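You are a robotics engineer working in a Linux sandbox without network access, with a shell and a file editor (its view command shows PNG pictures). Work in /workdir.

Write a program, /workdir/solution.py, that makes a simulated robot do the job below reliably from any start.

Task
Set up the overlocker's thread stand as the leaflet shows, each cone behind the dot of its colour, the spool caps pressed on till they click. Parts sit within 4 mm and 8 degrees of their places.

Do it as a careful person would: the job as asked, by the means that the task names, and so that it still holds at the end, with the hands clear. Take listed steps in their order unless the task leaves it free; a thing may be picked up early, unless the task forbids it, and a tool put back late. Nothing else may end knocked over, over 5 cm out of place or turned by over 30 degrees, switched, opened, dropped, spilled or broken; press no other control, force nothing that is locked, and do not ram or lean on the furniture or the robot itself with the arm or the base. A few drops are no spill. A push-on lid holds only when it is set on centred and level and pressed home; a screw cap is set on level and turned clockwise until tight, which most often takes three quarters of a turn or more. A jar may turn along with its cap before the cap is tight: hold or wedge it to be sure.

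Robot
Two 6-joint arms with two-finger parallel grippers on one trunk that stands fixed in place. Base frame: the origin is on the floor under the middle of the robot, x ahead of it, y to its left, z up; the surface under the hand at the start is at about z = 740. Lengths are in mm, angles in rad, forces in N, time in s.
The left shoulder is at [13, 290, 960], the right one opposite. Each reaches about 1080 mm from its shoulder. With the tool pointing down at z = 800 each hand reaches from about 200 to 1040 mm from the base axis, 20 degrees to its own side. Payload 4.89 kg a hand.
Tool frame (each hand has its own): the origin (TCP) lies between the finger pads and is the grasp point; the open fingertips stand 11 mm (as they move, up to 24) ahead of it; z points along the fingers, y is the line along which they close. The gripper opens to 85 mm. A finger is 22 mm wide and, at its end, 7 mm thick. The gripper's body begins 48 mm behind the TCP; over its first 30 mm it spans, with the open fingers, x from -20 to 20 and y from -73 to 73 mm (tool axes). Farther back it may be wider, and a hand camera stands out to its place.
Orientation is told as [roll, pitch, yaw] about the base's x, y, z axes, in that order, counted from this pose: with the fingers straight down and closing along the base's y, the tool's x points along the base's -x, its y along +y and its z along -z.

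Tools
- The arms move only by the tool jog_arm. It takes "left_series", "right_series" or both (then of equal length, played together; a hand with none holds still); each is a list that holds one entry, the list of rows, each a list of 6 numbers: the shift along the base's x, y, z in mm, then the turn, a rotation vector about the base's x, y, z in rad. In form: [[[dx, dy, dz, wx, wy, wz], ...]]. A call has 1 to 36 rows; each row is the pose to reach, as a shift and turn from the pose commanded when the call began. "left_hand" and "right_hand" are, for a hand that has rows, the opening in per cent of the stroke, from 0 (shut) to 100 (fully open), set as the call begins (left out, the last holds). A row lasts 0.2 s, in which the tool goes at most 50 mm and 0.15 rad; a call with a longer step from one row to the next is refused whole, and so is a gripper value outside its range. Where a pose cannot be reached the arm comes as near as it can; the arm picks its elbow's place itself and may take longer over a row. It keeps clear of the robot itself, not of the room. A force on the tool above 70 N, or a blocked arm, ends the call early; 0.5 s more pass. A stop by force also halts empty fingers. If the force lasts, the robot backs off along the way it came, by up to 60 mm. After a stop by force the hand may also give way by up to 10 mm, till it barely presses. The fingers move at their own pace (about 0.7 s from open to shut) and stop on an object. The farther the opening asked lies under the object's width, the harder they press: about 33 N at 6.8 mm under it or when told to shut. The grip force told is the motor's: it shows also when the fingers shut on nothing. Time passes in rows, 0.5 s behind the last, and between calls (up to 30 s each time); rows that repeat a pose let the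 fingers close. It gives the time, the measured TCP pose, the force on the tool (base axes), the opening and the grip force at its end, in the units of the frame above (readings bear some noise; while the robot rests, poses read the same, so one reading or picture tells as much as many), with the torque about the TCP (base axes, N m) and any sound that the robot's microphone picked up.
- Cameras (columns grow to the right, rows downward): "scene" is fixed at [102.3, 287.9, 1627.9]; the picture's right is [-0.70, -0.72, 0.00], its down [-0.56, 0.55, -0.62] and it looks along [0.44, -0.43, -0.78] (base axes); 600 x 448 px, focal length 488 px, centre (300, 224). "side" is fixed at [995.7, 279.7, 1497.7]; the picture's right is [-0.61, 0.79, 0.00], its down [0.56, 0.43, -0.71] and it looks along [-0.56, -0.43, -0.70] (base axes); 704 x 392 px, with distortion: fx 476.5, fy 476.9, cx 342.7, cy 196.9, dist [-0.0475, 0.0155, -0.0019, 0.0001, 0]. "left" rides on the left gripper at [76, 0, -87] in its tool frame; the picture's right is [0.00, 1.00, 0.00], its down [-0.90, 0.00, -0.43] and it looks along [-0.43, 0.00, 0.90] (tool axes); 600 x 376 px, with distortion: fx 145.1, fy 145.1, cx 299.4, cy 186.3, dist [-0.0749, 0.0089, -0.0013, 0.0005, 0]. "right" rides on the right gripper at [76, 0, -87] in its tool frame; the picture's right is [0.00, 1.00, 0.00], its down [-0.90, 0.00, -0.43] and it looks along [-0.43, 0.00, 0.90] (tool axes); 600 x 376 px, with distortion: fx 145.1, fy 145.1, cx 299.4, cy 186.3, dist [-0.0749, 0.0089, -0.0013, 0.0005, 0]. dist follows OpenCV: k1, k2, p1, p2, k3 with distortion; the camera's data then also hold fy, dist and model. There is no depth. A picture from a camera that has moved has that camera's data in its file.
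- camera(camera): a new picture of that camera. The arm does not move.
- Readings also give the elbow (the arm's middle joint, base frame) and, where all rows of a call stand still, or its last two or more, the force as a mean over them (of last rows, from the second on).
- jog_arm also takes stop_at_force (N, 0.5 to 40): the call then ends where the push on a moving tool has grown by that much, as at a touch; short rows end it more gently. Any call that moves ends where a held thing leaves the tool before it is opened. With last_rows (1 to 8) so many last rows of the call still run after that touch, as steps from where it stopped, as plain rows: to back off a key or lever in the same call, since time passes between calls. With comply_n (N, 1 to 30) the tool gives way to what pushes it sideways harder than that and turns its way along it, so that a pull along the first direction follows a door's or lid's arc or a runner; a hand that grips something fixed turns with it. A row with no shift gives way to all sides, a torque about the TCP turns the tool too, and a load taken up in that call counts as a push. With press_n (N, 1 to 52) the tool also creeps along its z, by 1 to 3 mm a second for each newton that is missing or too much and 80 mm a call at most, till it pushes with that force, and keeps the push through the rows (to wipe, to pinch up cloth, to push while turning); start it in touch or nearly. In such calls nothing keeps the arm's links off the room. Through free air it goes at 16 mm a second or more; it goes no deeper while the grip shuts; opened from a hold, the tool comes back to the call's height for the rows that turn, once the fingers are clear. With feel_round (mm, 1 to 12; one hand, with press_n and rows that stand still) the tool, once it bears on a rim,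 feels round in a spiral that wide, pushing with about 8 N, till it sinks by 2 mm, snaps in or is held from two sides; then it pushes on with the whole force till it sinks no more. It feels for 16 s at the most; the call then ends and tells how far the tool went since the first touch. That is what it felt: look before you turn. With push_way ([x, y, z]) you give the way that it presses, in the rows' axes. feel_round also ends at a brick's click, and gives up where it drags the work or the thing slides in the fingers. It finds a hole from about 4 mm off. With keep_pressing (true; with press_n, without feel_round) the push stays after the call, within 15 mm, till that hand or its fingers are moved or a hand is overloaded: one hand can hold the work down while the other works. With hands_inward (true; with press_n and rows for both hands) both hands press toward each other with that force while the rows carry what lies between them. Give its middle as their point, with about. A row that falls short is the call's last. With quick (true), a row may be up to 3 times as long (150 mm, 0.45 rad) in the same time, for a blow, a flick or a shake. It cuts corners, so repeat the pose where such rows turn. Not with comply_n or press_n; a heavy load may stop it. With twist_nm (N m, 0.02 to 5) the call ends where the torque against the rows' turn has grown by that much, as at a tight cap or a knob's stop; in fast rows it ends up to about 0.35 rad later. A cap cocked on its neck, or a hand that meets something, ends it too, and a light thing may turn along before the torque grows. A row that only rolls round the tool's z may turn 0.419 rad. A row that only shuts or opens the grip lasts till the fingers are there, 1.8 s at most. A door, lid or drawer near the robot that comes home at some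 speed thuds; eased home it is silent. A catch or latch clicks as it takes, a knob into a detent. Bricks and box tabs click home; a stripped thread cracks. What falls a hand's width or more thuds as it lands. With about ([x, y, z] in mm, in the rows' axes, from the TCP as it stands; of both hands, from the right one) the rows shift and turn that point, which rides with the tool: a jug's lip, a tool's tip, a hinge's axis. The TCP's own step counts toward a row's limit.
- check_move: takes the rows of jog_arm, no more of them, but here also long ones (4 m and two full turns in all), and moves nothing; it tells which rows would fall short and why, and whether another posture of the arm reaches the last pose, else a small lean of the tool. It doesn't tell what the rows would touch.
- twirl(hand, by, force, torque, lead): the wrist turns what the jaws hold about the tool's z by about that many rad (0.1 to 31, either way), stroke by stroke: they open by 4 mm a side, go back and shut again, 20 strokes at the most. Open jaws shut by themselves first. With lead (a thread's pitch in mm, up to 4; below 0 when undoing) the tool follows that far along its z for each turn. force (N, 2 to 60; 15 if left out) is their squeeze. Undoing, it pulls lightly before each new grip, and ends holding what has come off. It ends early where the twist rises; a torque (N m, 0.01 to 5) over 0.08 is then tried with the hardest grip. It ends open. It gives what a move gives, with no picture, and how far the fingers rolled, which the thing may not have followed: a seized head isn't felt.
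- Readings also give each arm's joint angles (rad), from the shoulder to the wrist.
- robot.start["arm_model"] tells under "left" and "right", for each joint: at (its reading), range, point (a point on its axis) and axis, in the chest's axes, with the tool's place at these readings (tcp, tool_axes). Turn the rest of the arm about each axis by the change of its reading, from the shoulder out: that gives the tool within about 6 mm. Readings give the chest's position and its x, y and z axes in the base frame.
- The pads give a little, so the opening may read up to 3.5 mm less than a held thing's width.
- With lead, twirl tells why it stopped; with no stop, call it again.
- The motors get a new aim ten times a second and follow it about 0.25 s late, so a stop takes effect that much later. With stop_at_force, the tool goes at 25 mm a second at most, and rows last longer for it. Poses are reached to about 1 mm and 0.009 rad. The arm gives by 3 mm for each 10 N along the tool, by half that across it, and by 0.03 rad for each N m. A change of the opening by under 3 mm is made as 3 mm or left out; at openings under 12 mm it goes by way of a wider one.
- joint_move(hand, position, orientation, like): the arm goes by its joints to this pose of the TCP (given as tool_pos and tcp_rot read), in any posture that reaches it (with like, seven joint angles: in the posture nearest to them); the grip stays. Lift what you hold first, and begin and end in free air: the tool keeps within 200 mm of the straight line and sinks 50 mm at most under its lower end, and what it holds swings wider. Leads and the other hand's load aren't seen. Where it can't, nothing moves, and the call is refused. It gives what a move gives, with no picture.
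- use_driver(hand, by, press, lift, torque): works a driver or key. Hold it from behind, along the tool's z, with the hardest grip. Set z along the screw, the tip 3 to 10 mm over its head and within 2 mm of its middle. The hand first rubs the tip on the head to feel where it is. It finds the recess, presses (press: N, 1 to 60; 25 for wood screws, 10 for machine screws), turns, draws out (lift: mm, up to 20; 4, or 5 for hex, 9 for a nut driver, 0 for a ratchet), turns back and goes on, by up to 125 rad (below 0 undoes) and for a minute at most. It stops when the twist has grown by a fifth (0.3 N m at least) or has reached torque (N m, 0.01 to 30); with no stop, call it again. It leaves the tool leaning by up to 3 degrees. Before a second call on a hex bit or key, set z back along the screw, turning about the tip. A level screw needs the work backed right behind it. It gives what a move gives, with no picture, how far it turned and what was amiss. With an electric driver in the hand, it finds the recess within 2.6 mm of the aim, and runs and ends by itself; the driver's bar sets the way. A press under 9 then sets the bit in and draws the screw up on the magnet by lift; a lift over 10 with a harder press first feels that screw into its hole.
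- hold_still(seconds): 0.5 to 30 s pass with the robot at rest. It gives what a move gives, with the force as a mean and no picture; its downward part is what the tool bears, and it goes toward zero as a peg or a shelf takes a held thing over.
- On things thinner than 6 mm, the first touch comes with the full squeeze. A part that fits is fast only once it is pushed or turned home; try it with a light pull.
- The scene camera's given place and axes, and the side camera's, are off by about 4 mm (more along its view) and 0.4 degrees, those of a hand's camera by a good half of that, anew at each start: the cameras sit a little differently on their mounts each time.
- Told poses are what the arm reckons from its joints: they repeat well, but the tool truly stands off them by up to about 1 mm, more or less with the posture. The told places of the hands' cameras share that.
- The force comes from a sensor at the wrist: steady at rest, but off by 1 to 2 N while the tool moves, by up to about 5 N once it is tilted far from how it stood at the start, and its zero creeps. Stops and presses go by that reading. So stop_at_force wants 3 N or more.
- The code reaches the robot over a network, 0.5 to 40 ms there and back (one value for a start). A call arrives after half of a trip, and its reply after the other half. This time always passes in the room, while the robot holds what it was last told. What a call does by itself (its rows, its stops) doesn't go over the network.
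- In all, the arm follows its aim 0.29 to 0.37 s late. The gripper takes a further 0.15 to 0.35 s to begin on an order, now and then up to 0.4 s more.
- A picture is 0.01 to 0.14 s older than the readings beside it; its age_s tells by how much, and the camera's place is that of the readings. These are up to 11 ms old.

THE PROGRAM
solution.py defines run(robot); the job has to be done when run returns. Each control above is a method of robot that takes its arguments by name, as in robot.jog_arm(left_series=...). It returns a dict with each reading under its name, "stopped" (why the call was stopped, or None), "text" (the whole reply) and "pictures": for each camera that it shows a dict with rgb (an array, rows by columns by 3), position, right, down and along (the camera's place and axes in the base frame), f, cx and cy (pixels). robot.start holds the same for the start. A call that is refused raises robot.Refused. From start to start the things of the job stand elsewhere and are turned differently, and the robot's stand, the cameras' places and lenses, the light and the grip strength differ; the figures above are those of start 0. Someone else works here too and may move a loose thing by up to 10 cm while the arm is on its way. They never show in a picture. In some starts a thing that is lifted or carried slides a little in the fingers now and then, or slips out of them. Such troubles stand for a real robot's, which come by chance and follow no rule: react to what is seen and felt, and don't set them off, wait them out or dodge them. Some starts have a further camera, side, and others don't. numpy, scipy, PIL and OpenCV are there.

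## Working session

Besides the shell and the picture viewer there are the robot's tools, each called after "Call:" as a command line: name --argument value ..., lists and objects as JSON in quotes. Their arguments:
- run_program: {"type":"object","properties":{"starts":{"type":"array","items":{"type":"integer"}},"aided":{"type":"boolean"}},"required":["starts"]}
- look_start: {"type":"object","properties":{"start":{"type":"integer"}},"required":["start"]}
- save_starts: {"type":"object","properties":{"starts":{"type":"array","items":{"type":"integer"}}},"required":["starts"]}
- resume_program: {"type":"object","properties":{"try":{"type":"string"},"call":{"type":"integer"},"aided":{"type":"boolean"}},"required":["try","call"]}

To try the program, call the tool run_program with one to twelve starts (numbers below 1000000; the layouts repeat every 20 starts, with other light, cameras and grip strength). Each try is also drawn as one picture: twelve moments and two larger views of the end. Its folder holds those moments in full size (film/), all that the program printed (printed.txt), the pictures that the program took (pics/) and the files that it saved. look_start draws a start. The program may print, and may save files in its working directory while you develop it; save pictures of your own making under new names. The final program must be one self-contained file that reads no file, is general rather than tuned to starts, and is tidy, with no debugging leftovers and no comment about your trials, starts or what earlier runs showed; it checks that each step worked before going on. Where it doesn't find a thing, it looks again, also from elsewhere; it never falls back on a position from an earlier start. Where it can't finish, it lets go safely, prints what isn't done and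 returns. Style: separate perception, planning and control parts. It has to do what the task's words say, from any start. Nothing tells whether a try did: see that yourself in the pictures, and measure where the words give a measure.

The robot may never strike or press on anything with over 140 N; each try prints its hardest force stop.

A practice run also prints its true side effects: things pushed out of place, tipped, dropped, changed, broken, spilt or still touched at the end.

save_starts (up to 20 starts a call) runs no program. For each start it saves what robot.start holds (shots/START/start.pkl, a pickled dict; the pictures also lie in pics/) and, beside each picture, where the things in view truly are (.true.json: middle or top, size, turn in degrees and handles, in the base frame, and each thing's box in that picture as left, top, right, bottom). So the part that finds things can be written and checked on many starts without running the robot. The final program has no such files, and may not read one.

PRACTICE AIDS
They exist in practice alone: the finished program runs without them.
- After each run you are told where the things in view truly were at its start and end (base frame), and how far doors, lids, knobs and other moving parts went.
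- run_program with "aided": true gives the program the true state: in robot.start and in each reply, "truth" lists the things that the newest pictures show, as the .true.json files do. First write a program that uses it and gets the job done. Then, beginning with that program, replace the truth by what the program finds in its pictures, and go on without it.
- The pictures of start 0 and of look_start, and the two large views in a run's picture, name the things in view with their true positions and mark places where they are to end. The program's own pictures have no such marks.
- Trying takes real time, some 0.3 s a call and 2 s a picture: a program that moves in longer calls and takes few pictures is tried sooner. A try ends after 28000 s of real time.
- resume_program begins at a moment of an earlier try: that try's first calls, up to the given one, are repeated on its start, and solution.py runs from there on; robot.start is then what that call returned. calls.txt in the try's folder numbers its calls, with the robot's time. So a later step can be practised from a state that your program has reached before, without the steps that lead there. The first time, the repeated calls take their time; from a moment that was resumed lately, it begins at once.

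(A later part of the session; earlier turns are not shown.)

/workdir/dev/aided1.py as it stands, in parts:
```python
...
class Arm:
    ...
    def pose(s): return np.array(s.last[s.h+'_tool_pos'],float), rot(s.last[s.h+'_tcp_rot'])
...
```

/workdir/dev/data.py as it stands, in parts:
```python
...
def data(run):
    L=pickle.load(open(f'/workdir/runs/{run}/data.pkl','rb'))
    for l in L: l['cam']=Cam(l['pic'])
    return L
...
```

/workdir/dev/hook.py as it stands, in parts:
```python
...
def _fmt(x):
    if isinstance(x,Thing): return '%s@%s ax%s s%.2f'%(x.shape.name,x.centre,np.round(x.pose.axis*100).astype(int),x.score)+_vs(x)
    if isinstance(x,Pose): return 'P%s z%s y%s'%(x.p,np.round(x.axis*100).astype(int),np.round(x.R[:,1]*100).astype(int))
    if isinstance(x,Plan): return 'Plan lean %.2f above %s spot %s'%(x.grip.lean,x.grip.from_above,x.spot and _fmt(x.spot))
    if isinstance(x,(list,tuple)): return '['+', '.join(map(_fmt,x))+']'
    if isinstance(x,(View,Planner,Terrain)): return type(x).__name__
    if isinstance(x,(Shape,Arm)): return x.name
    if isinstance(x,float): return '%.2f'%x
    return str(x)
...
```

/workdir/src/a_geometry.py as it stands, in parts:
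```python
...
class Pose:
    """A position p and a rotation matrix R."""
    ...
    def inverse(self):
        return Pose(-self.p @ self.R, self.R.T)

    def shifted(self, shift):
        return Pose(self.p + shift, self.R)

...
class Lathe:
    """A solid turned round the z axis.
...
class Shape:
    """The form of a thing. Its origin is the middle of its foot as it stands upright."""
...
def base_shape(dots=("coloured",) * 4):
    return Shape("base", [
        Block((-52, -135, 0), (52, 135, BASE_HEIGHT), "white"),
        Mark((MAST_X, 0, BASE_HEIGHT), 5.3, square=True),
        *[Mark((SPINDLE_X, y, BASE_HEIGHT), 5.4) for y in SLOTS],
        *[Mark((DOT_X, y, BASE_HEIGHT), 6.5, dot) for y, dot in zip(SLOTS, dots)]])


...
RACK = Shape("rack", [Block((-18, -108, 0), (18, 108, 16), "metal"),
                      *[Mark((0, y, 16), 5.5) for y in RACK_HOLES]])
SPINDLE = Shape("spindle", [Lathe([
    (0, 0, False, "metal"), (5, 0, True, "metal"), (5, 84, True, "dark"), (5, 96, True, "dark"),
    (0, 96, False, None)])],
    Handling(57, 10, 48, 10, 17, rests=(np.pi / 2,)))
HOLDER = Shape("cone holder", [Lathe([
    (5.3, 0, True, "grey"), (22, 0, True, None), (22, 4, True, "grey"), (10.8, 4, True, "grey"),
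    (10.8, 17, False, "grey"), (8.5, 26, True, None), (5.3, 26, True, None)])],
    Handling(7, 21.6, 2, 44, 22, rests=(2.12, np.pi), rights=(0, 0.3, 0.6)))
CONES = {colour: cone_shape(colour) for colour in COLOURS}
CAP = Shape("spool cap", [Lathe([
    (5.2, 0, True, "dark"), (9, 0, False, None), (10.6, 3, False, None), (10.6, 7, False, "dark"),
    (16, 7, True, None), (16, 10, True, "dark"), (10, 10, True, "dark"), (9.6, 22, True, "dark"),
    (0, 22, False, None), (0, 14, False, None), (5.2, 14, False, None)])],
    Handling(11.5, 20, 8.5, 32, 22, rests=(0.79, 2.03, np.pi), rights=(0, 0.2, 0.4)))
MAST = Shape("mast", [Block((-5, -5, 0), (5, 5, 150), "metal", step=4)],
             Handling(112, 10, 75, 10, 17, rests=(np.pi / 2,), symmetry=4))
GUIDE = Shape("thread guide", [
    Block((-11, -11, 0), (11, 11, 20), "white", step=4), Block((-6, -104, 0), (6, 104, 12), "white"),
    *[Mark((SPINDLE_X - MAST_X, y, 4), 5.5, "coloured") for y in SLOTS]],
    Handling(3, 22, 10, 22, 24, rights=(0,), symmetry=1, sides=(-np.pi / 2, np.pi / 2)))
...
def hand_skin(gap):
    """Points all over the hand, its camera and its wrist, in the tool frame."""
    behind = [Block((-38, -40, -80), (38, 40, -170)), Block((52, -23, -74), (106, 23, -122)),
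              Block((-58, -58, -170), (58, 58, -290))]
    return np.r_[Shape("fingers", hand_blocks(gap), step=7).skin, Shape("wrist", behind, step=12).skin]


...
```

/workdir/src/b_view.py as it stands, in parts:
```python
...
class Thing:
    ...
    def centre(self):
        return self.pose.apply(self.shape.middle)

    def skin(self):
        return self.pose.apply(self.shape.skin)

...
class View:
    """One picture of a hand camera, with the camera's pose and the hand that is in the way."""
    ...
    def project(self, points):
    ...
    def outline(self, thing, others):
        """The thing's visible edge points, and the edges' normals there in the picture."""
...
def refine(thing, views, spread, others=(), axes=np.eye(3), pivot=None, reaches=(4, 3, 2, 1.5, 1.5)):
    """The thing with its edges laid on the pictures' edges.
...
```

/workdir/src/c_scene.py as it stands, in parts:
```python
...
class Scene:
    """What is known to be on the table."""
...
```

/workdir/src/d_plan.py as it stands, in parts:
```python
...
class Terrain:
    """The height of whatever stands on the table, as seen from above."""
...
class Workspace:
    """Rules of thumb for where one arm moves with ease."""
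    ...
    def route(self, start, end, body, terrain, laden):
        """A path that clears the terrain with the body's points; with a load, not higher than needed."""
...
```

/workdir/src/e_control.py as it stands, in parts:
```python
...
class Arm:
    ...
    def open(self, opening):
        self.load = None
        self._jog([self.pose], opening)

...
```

```bash
cd /workdir; cat dev/ov.py; cat dev/data.py; ls runs/011_start0 runs/011_start0/film; head -c 1500 runs/011_start0/calls.txt; grep -n "" runs/011_start0/calls.txt | awk -F' ' 'NR>290 && NR<300' | cut -c1-900
```

```text
import sys; sys.path.insert(0,'/workdir/dev')
from data import *
exec(open('/workdir/src/a_geometry.py').read()); exec(open('/workdir/src/b_view.py').read().replace('[10, 10, 10, 0.004','[10, 10, 0.2, 0.004'))
def shape_of(t,v=None):
    return {'thread stand base':BASE,'spindle':SPINDLE,'cone holder':HOLDER,'overlocker cone':CONES['red'],'spool cap':CAP,'square mast':MAST,'thread guide':GUIDE}.get(t['name'])
def thing_of(t):
    s=shape_of(t)
    if s is None: return None
    R=turn(Z*np.radians(t['yaw']+90)); p=np.array(t['centre'],float)-s.middle
    if s is GUIDE: p+=R@X*19
    return Thing(s,Pose(p,R))
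def view_of(l,mount=Pose()):
    v=View(l['pic'],Pose(*l['pose']),l['gap'],mount); v.rgb=l['pic']['rgb']; return v
def draw(v,things,crop,z,hand=False):
    x0,y0,x1,y1=crop
    im=cv2.resize((255*(v.rgb[y0:y1,x0:x1,::-1]/255)**.7).astype(np.uint8),None,fx=z,fy=z,interpolation=cv2.INTER_CUBIC)
    f=lambda uv: ((uv-[x0,y0]+.5)*z-.5)
    for t in things:
        P,N=v.outline(t,[o for o in things if o is not t])
        for q in f(v.project(P)):
            if np.abs(q).max()<5000: cv2.circle(im,(int(round(q[0])),int(round(q[1]))),1,(0,255,0),-1)
    if hand:
        for b in v.hand:
            for q in f(v.project(v.tool.apply(Block(b.low,b.high,step=1).creases[0]))):
                if np.abs(q).max()<5000: cv2.circle(im,(int(round(q[0])),int(round(q[1]))),0,(255,0,255),-1)
    return im
def sheet(ims,cols,out='a.png'):
    ims=list(ims)
    while len(ims)%cols: ims.append(ims[0]*0)
    cv2.imwrite('/workdir/pics/'+out,np.vstack([np.hstack(ims[k:k+cols]) for k in range(0,len(ims),cols)]))

import glob,os,time
np.set_printoptions(precision=2,suppress=True,linewidth=200)
RUNS=[os.path.basename(r) for r in sorted(glob.glob('/workdir/runs/00[89]*'))]
def calib(L,h):
    V=[view_of(l) for l in L if l['h']==h and l['tag'].startswith('base')]
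    b=thing_of([t for t in L[1]['truth'] if t['name']=='thread stand base'][0])
    f,m=calibrate(b,V); return b,f,m,V

def mount_of(r,h):
    M=pickle.load(open('/workdir/dev/mounts.pkl','rb')); return Pose(*M[r,h])
def colour_cone(t,v):
    return max((Thing(CONES[c],t.pose) for c in COLOURS),key=lambda x:rate(x,[v])[0])
def nearest_truth(l,name):
    T=[t for t in l['truth'] if t['name']==name]
    return min(T,key=lambda t:np.linalg.norm(np.array(t['centre'][:2])-l['pose'][0][:2])) if T else None
import pickle
from cam import *
def data(run):
    L=pickle.load(open(f'/workdir/runs/{run}/data.pkl','rb'))
    for l in L: l['cam']=Cam(l['pic'])
    return L
def grid(L,out,crop=None,z=1,cols=3):
    ims=[]
    for l in L:
        i=l['pic']['rgb'][:,:,::-1]
        if i.shape[0]!=376: i=cv2.resize(i,(600,376))
        if crop: i=i[crop[1]:crop[3],crop[0]:crop[2]]
        i=cv2.resize(i,None,fx=z,fy=z,interpolation=cv2.INTER_CUBIC)
        cv2.putText(i,l['tag'],(3,14),0,0.5,(255,0,255),1); ims.append(i)
    while len(ims)%cols: ims.append(ims[0]*0)
    cv2.imwrite('/workdir/pics/'+out,np.vstack([np.hstack(ims[k:k+cols]) for k in range(0,len(ims),cols)]))
runs/011_start0:
calls.txt
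data.pkl
film
film.png
log.txt
pics
printed.txt
solution.py

runs/011_start0/film:
00_0s.png
01_48s.png
02_77s.png
03_132s.png
04_167s.png
05_237s.png
06_299s.png
07_413s.png
08_510s.png
09_705s.png
10_828s.png
11_920s.png
1 2.5 s jog_arm
2 2.5 s camera
3 5.0 s jog_arm
4 5.0 s camera
5 7.3 s jog_arm
6 7.4 s check_move
7 10.2 s jog_arm
8 10.2 s camera
9 10.3 s check_move
10 12.6 s jog_arm
11 12.6 s camera
12 12.7 s check_move
13 15.4 s jog_arm
14 15.4 s camera
15 18.9 s jog_arm
16 18.9 s check_move
17 21.0 s jog_arm
18 21.0 s camera
19 21.1 s check_move
20 23.3 s jog_arm
21 23.4 s camera
22 23.5 s check_move
23 26.1 s jog_arm
24 26.1 s camera
25 47.5 s jog_arm
26 47.6 s check_move
27 51.4 s jog_arm
28 51.4 s camera
29 51.5 s check_move
30 56.0 s jog_arm
31 56.0 s camera
32 56.1 s check_move
33 60.8 s jog_arm
34 60.8 s camera
35 60.9 s check_move
36 62.7 s jog_arm
37 62.8 s camera
38 68.2 s jog_arm
39 68.2 s check_move
40 72.1 s jog_arm
41 72.1 s camera
42 72.2 s check_move
43 76.7 s jog_arm
44 76.7 s camera
45 76.8 s check_move
46 81.7 s jog_arm
47 81.7 s camera
48 81.8 s check_move
49 83.7 s jog_arm
50 83.7 s camera
51 102.4 s check_move
52 106.6 s jog_arm
53 106.7 s camera
54 106.8 s check_move
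55 106.8 s check_move
56 108.5 s jog_arm
57 108.5 s camera
58 111.7 s jog_arm
59 111.7 s camera
60 113.0 s jog_arm
61 114.5 s jog_arm
62 119.9 s jog_arm
63 120.0 s camera
64 121.3 s jog_arm
65 122.5 s jog_arm
66 124.7 s jog_arm
67 126.0 s jog_arm
68 127.4 s jog_arm
69 127.4 s camera
70 127.5 s check_move
71 131.6 s jog_arm
72 131.6 s camera
73 131.7 s check_move
74 131.8 s check_move
75 133.4 s jog_arm
76 133.4 s camera
77 136.6 s jog_arm
78 136.6 s camera
79 138.1 s jog_arm
80 139.6 s jog_arm
81 144.1 291:291 419.7 s jog_arm
292:292 420.7 s jog_arm
293:293 422.0 s jog_arm
294:294 422.0 s camera
295:295 423.3 s jog_arm
296:296 425.2 s jog_arm
297:297 426.9 s jog_arm
298:298 427.9 s jog_arm
299:299 429.2 s jog_arm
```

```bash
cd /workdir; cat > dev/rv.py <<'EOF'
"""helpers to replay dev-hook data: L=load(run); v=view(L[i]); T=things(L[i])"""
import pickle,glob,os,time,sys
for f in sorted(glob.glob('/workdir/src/[a-f]_*.py')): exec(compile(open(f).read(),f,'exec'))
np.set_printoptions(precision=1,suppress=True,linewidth=220)
SH={s.name:s for s in [base_shape(),RACK,SPINDLE,HOLDER,CAP,MAST,GUIDE,*CONES.values()]}
def load(run):
    L=pickle.load(open(f'/workdir/runs/{run}/data.pkl','rb'))
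    for l in L:
        if l['pic']['rgb'].ndim<3: l['pic']['rgb']=cv2.imdecode(l['pic']['rgb'],1)
    return L
def view(l,mount=None):
    v=View(l['pic'],Pose(*l['pose']),l['gap'],mount or Pose(*l['mount'])); v.rgb=l['pic']['rgb']; return v
def things(l): return [Thing(SH[n],Pose(p,R)) for n,p,R in l['things']]
def truth(l,name): return [t for t in l['truth'] or [] if t['name']==name]
def draw(v,things,crop=(0,0,600,376),z=1,label=''):
    x0,y0,x1,y1=crop
    im=cv2.resize((255*(v.rgb[y0:y1,x0:x1,::-1]/255)**.7).astype(np.uint8),None,fx=z,fy=z,interpolation=cv2.INTER_CUBIC)
    f=lambda uv: ((uv-[x0,y0]+.5)*z-.5)
    for t in things:
        P,N=v.outline(t,[o for o in things if o is not t])
        for q in f(v.project(P)):
            if np.abs(q).max()<5000: cv2.circle(im,(int(round(q[0])),int(round(q[1]))),1 if z>1.5 else 0,(0,255,0),-1)
    cv2.putText(im,str(label),(3,14),0,0.5,(255,0,255),1)
    return im
def sheet(ims,cols,out='a.png'):
    ims=list(ims)
    while len(ims)%cols: ims.append(ims[0]*0)
    cv2.imwrite('/workdir/pics/'+out,np.vstack([np.hstack(ims[k:k+cols]) for k in range(0,len(ims),cols)]))
def show(run,idx,crop=(150,40,450,280),z=2,cols=3,over=True):
    L=load(run) if isinstance(run,str) else run
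    sheet([draw(view(L[i]),things(L[i]) if over else [],crop,z,i) for i in idx],cols)
def fmt(x):
    if x is None: return 'None'
    return '%s@%s ax%s s%.2f'%(x.shape.name,x.centre,np.round(x.pose.axis*100).astype(int),x.score)
EOF
cat > /tmp/t.py <<'EOF'
exec(open('/workdir/dev/rv.py').read())
L=load('011_start0'); show(L,[69,70,83,88,108,112],z=1.6)
for i in (69,70,83):
    print(i,[(t['centre'],t['tilt']) for t in truth(L[i],'overlocker cone')],[(t['centre'],t['tilt']) for t in truth(L[i],'spindle')],[(t['centre'],t['yaw']) for t in truth(L[i],'thread stand base')])
T=things(L[69]); sc=Scene(T[0]); ws=Workspace((13,420,960),1)
red=[t for t in T if t.shape.name=='red cone'][0]; T.remove(red)
p0=Pose(*L[69]['pose']); ld=Thing(red.shape,p0.inverse()*red.pose)
body=np.r_[hand_skin(40),ld.skin()]
for p in ws.route(p0.shifted(15*Z),Pose(*L[70]['pose']),body,Terrain(sc,T,776),True): print(p.p)
EOF
python /tmp/t.py; awk '$1>555 && $1<565' runs/011_start0/log.txt | cut -c1-200
```

```text
69 [([395.0, 70.0, 782.0], 0), ([485.0, 150.0, 782.0], 0), ([495.0, 60.0, 782.0], 0), ([537.0, -236.0, 810.0], 0)] [([537.0, -236.0, 803.0], 0), ([537.0, -172.0, 803.0], 0), ([538.0, -108.0, 803.0], 1), ([537.0, -44.0, 803.0], 0)] [([545.0, -140.0, 761.0], -90.0)]
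70 [([395.0, 70.0, 782.0], 0), ([485.0, 150.0, 782.0], 0), ([537.0, -170.0, 906.0], 34), ([537.0, -236.0, 810.0], 0)] [([537.0, -236.0, 803.0], 0), ([537.0, -172.0, 803.0], 0), ([537.0, -108.0, 803.0], 0), ([537.0, -44.0, 803.0], 0)] [([545.0, -140.0, 761.0], -90.0)]
83 [([537.0, -44.0, 905.0], 10), ([545.0, -107.0, 810.0], 0), ([541.0, -172.0, 810.0], 0), ([539.0, -234.0, 810.0], 0)] [([539.0, -235.0, 803.0], 0), ([542.0, -171.0, 803.0], 1), ([546.0, -106.0, 803.0], 0), ([548.0, -43.0, 803.0], 3)] [([552.0, -139.0, 761.0], -93.0)]
[494.7  60.8 842.5]
[465.8  39.7 842.6]
[437.   18.6 842.6]
[416.3  -2.5 842.6]
[420.2 -23.6 842.6]
[424.  -44.7 842.6]
[427.9 -65.9 842.6]
[431.7 -87.  842.6]
[ 435.6 -108.1  842.6]
[ 464.  -129.2  883.7]
[ 500.6 -150.3  889.8]
[ 537.2 -171.4  889.8]
[ 537.2 -171.4  929.9]
556.7    jog l 10 [394.8, 69.7, 805.9] [-0.003, -0.002, -1.562] F [-0.2, 1.3, 0.0] gap 62.2 
556.7    pic 82
556.7 measure [yellow cone@[395.   70.  782.8] ax[  0   0 100] s0.82 (err [ 0.  -0.   0.8] tilt 0), [View, View, View], 1.50] -> True cpu0.1
559.0    jog l 1 [394.8, 69.7, 806.1] [-0.003, -0.002, -1.562] F [0.0, 1.0, 0.1] gap 40.0 
560.2    jog l 3 [394.7, 69.9, 820.8] [-0.003, -0.002, -1.562] F [-0.7, 0.9, -0.6] gap 40.0 
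560.2 pick [yellow cone@[395.   70.  782.8] ax[  0   0 100] s0.82 (err [  1.   -0.  -14.2] tilt 0), Plan lean 0.00 above True spot None, View] -> None cpu0.3
564.1    jog l 16 [537.0, -44.7, 929.6] [0.004, -0.005, -1.572] F [-0.1, 1.1, -1.1] gap 40.0 
564.1    pic 83
564.1 measure_load [View, yellow cone@[537.1 -44.5 906.5] ax[  0   0 100] s0.00 (err [ 0.1 -0.5  1.5] tilt 10)] -> yellow cone@[537.1 -44.6 908.3] ax[  0   0 100] s0.44 (err [ 0.1 -0.6  3.3] tilt 10) 
564.1 follow_base False base@[ 545.1 -140.4  761.7] ax[  0   0 100] s0.75 (err [-6.9 -1.4  0.7] tilt 0)
```

View /workdir/pics/a.png

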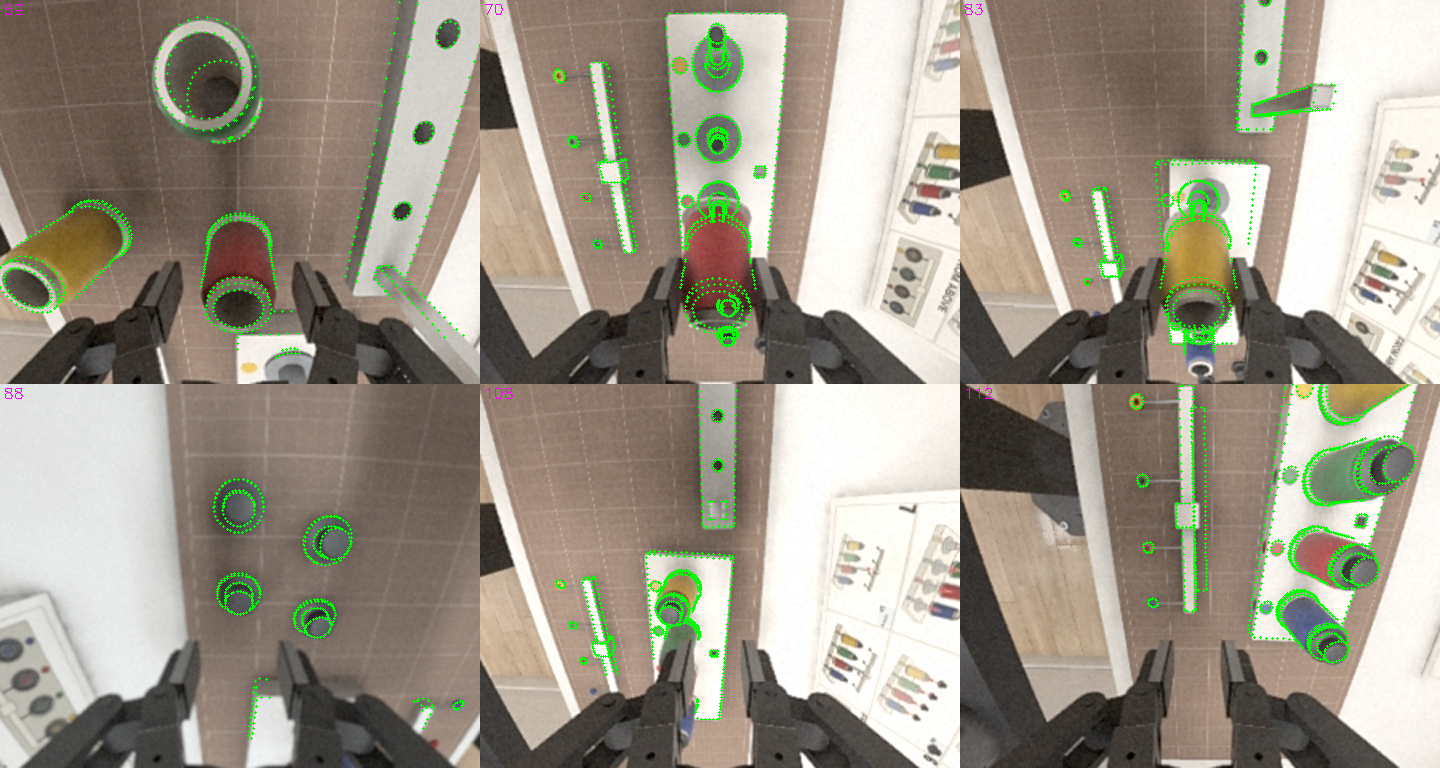

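```bash
cd /workdir; cat > /tmp/t.py <<'EOF'
exec(open('/workdir/dev/rv.py').read())
L=load('011_start0')
ims=[]
for i in (88,89,90,91):
    v=view(L[i])
    T=[Thing(CAP,Pose((x,y,749.5))) for x,y in ((550,-340),(550,-400),(610,-360),(610,-420))]
    if i==91: T=things(L[i])[-1:]
    T=[refine(t,[v],(2,2,.01,.0001,.0001,.01)) for t in T]
    print([fmt(t) for t in T])
    ims+= [draw(v,[],(240,90,380,240) if i<91 else (240,120,380,270),3.4,i),draw(v,T,(240,90,380,240) if i<91 else (240,120,380,270),3.4,i)]
sheet(ims[::2]+ims[1::2],4)
EOF
python /tmp/t.py
```

```text
['spool cap@[ 549.8 -340.3  760.5] ax[  0   0 100] s0.65', 'spool cap@[ 549.4 -400.1  760.5] ax[  0   0 100] s0.62', 'spool cap@[ 609.4 -360.2  760.5] ax[  0   0 100] s0.63', 'spool cap@[ 609.1 -420.1  760.5] ax[  0   0 100] s0.55']
['spool cap@[ 550.4 -340.6  760.5] ax[  0   0 100] s0.62', 'spool cap@[ 550.4 -400.4  760.5] ax[  0   0 100] s0.00', 'spool cap@[ 610.4 -360.8  760.5] ax[  0   0 100] s0.65', 'spool cap@[ 610.3 -420.8  760.5] ax[  0   0 100] s0.62']
['spool cap@[ 550.  -340.   760.5] ax[  0   0 100] s0.00', 'spool cap@[ 550.  -400.   760.5] ax[  0   0 100] s0.00', 'spool cap@[ 610.4 -361.5  760.5] ax[  0   0 100] s0.63', 'spool cap@[ 610.3 -421.9  760.5] ax[  0   0 100] s0.54']
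['spool cap@[550.  -41.9 885. ] ax[  0   0 100] s0.52']
```

View /workdir/pics/a.png

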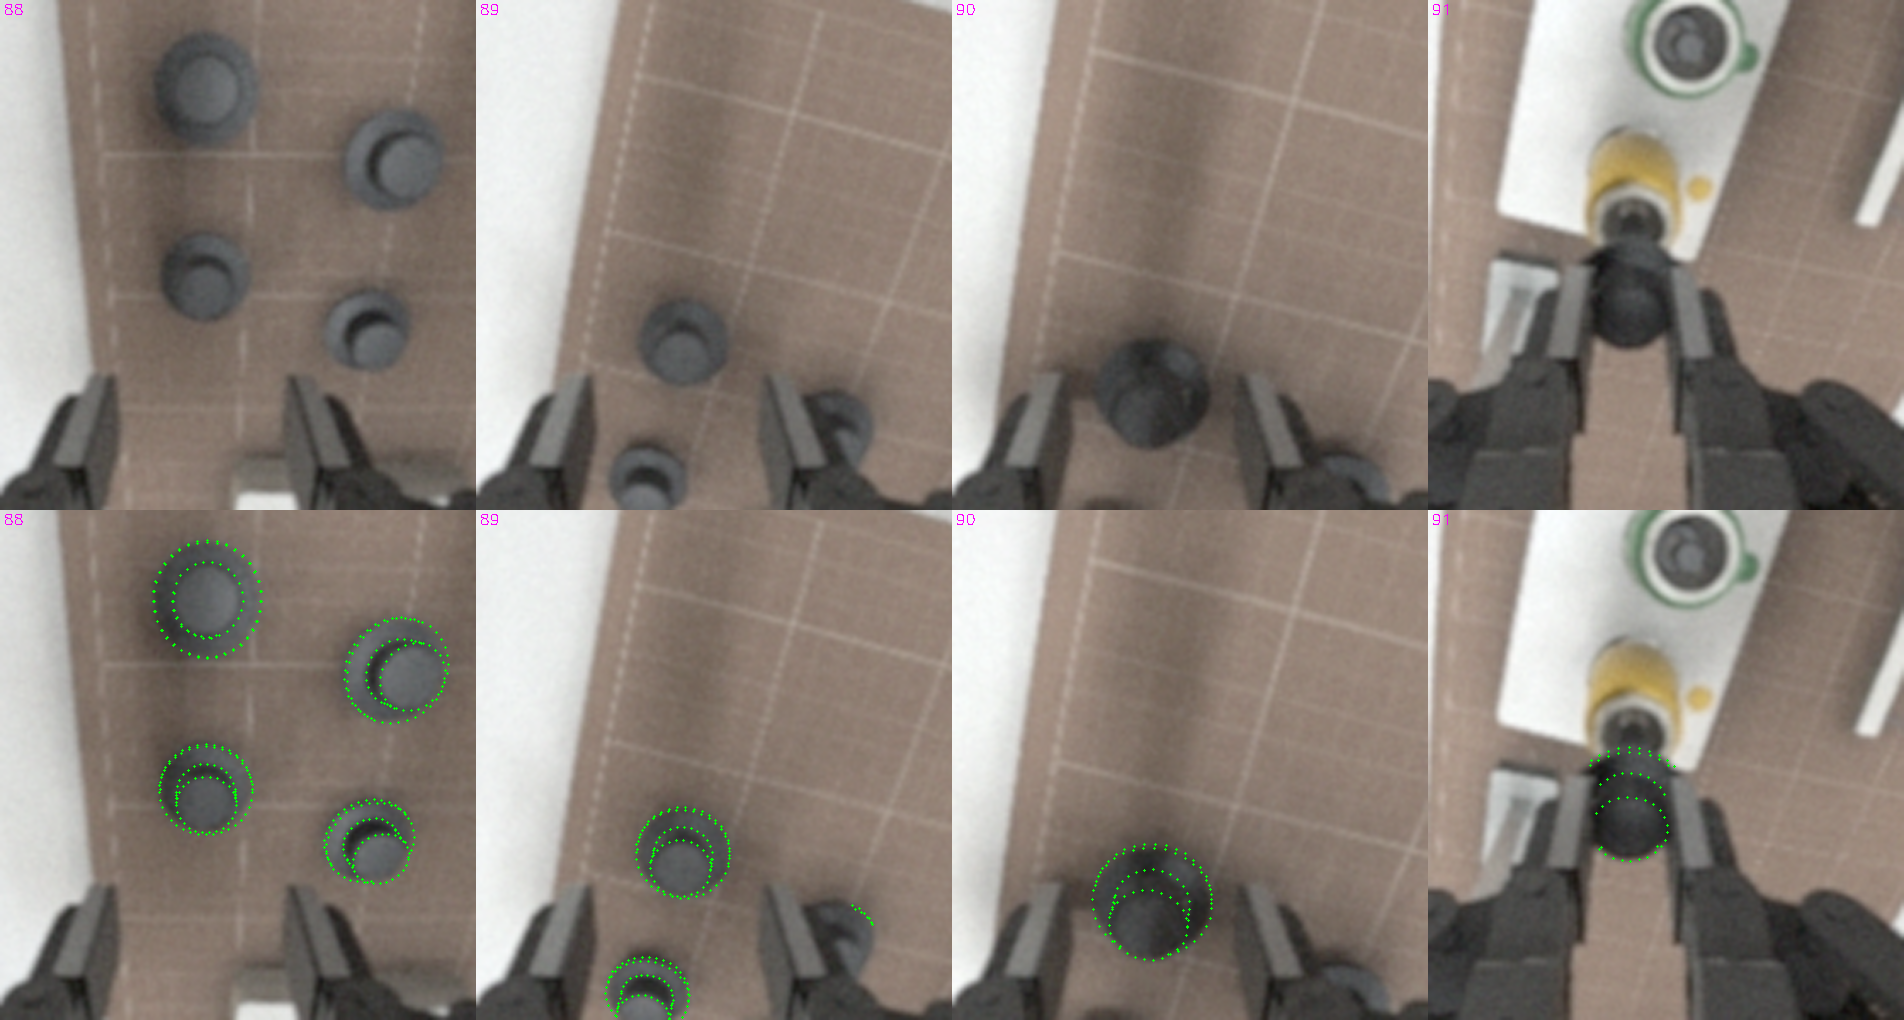

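```bash
cd /workdir; cat > /tmp/t.py <<'EOF'
exec(open('/workdir/dev/rv.py').read())
L=load('011_start0')
P=[(550,-340),(550,-400),(610,-360),(610,-420)]
V=[]
for i,l in enumerate(L):
    if l['h']=='right' and i>20 and not (len(l['things']) and l['gap']<25) and l['pose'][0][1]<-250 and l['pose'][0][2]<900:
        T=[t for t in things(l) if t.shape is CAP and t.centre[2]<780]
        if T: V.append((i,view(l),[min(P,key=lambda p:np.hypot(*(t.centre[:2]-p))) for t in T]))
print([i for i,_,_ in V])
def mk(rf,h0,h1,rk,rt,ht):
    return Shape("spool cap", [Lathe([
    (5.2, 0, True, "dark"), (9, 0, False, None), (10.6, 3, False, None), (10.6, h0, False, "dark"),
    (rf, h0, True, None), (rf, h1, True, "dark"), (rk, h1, True, "dark"), (rt, ht, True, "dark"),
    (0, ht, False, None), (0, 14, False, None), (5.2, 14, False, None)])])
def ev(x):
    S=mk(*x); sc=[]
    for i,v,ps in V:
        for p in ps:
            t=refine(Thing(S,Pose((*p,749.3))),[v],(2,2,.01,.0001,.0001,.01),reaches=(2,1.5))
            if t.score>0.2: sc.append(t.score)
    return np.mean(sc),len(sc)
x=[16,7,10,10,9.6,22]; print(ev(x))
for rep in range(2):
  for k,vals in ((0,(14.5,15,15.5,16)),(1,(5,6,7,8)),(2,(8.5,9,10,11)),(3,(9,9.5,10,10.5)),(4,(8.5,9,9.5,10)),(5,(20,21,22,23))):
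    r=[]
    for a in vals:
        y=list(x); y[k]=a; r.append(ev(y)[0])
    x[k]=vals[int(np.argmax(r))]; print(k,np.round(np.array(r)*1000),x)
EOF
python /tmp/t.py
```

```text
[36, 37, 38, 39, 40, 41, 42, 43, 44, 47, 48, 49, 52, 53, 54, 57, 58, 59, 88, 89, 90, 93, 94, 95, 98, 99, 100, 103, 104, 105]
(np.float64(0.6023113376386775), 80)
0 [577. 598. 606. 602.] [15.5, 7, 10, 10, 9.6, 22]
1 [629. 614. 606. 635.] [15.5, 8, 10, 10, 9.6, 22]
2 [642. 647. 635. 611.] [15.5, 8, 9, 10, 9.6, 22]
3 [646. 649. 647. 635.] [15.5, 8, 9, 9.5, 9.6, 22]
4 [657. 658. 651. 637.] [15.5, 8, 9, 9.5, 9, 22]
5 [679. 679. 658. 612.] [15.5, 8, 9, 9.5, 9, 20]
0 [623. 664. 679. 675.] [15.5, 8, 9, 9.5, 9, 20]
1 [647. 657. 666. 679.] [15.5, 8, 9, 9.5, 9, 20]
2 [684. 679. 659. 608.] [15.5, 8, 8.5, 9.5, 9, 20]
3 [677. 684. 682. 671.] [15.5, 8, 8.5, 9.5, 9, 20]
4 [683. 684. 678. 671.] [15.5, 8, 8.5, 9.5, 9, 20]
5 [684. 678. 650. 613.] [15.5, 8, 8.5, 9.5, 9, 20]
```

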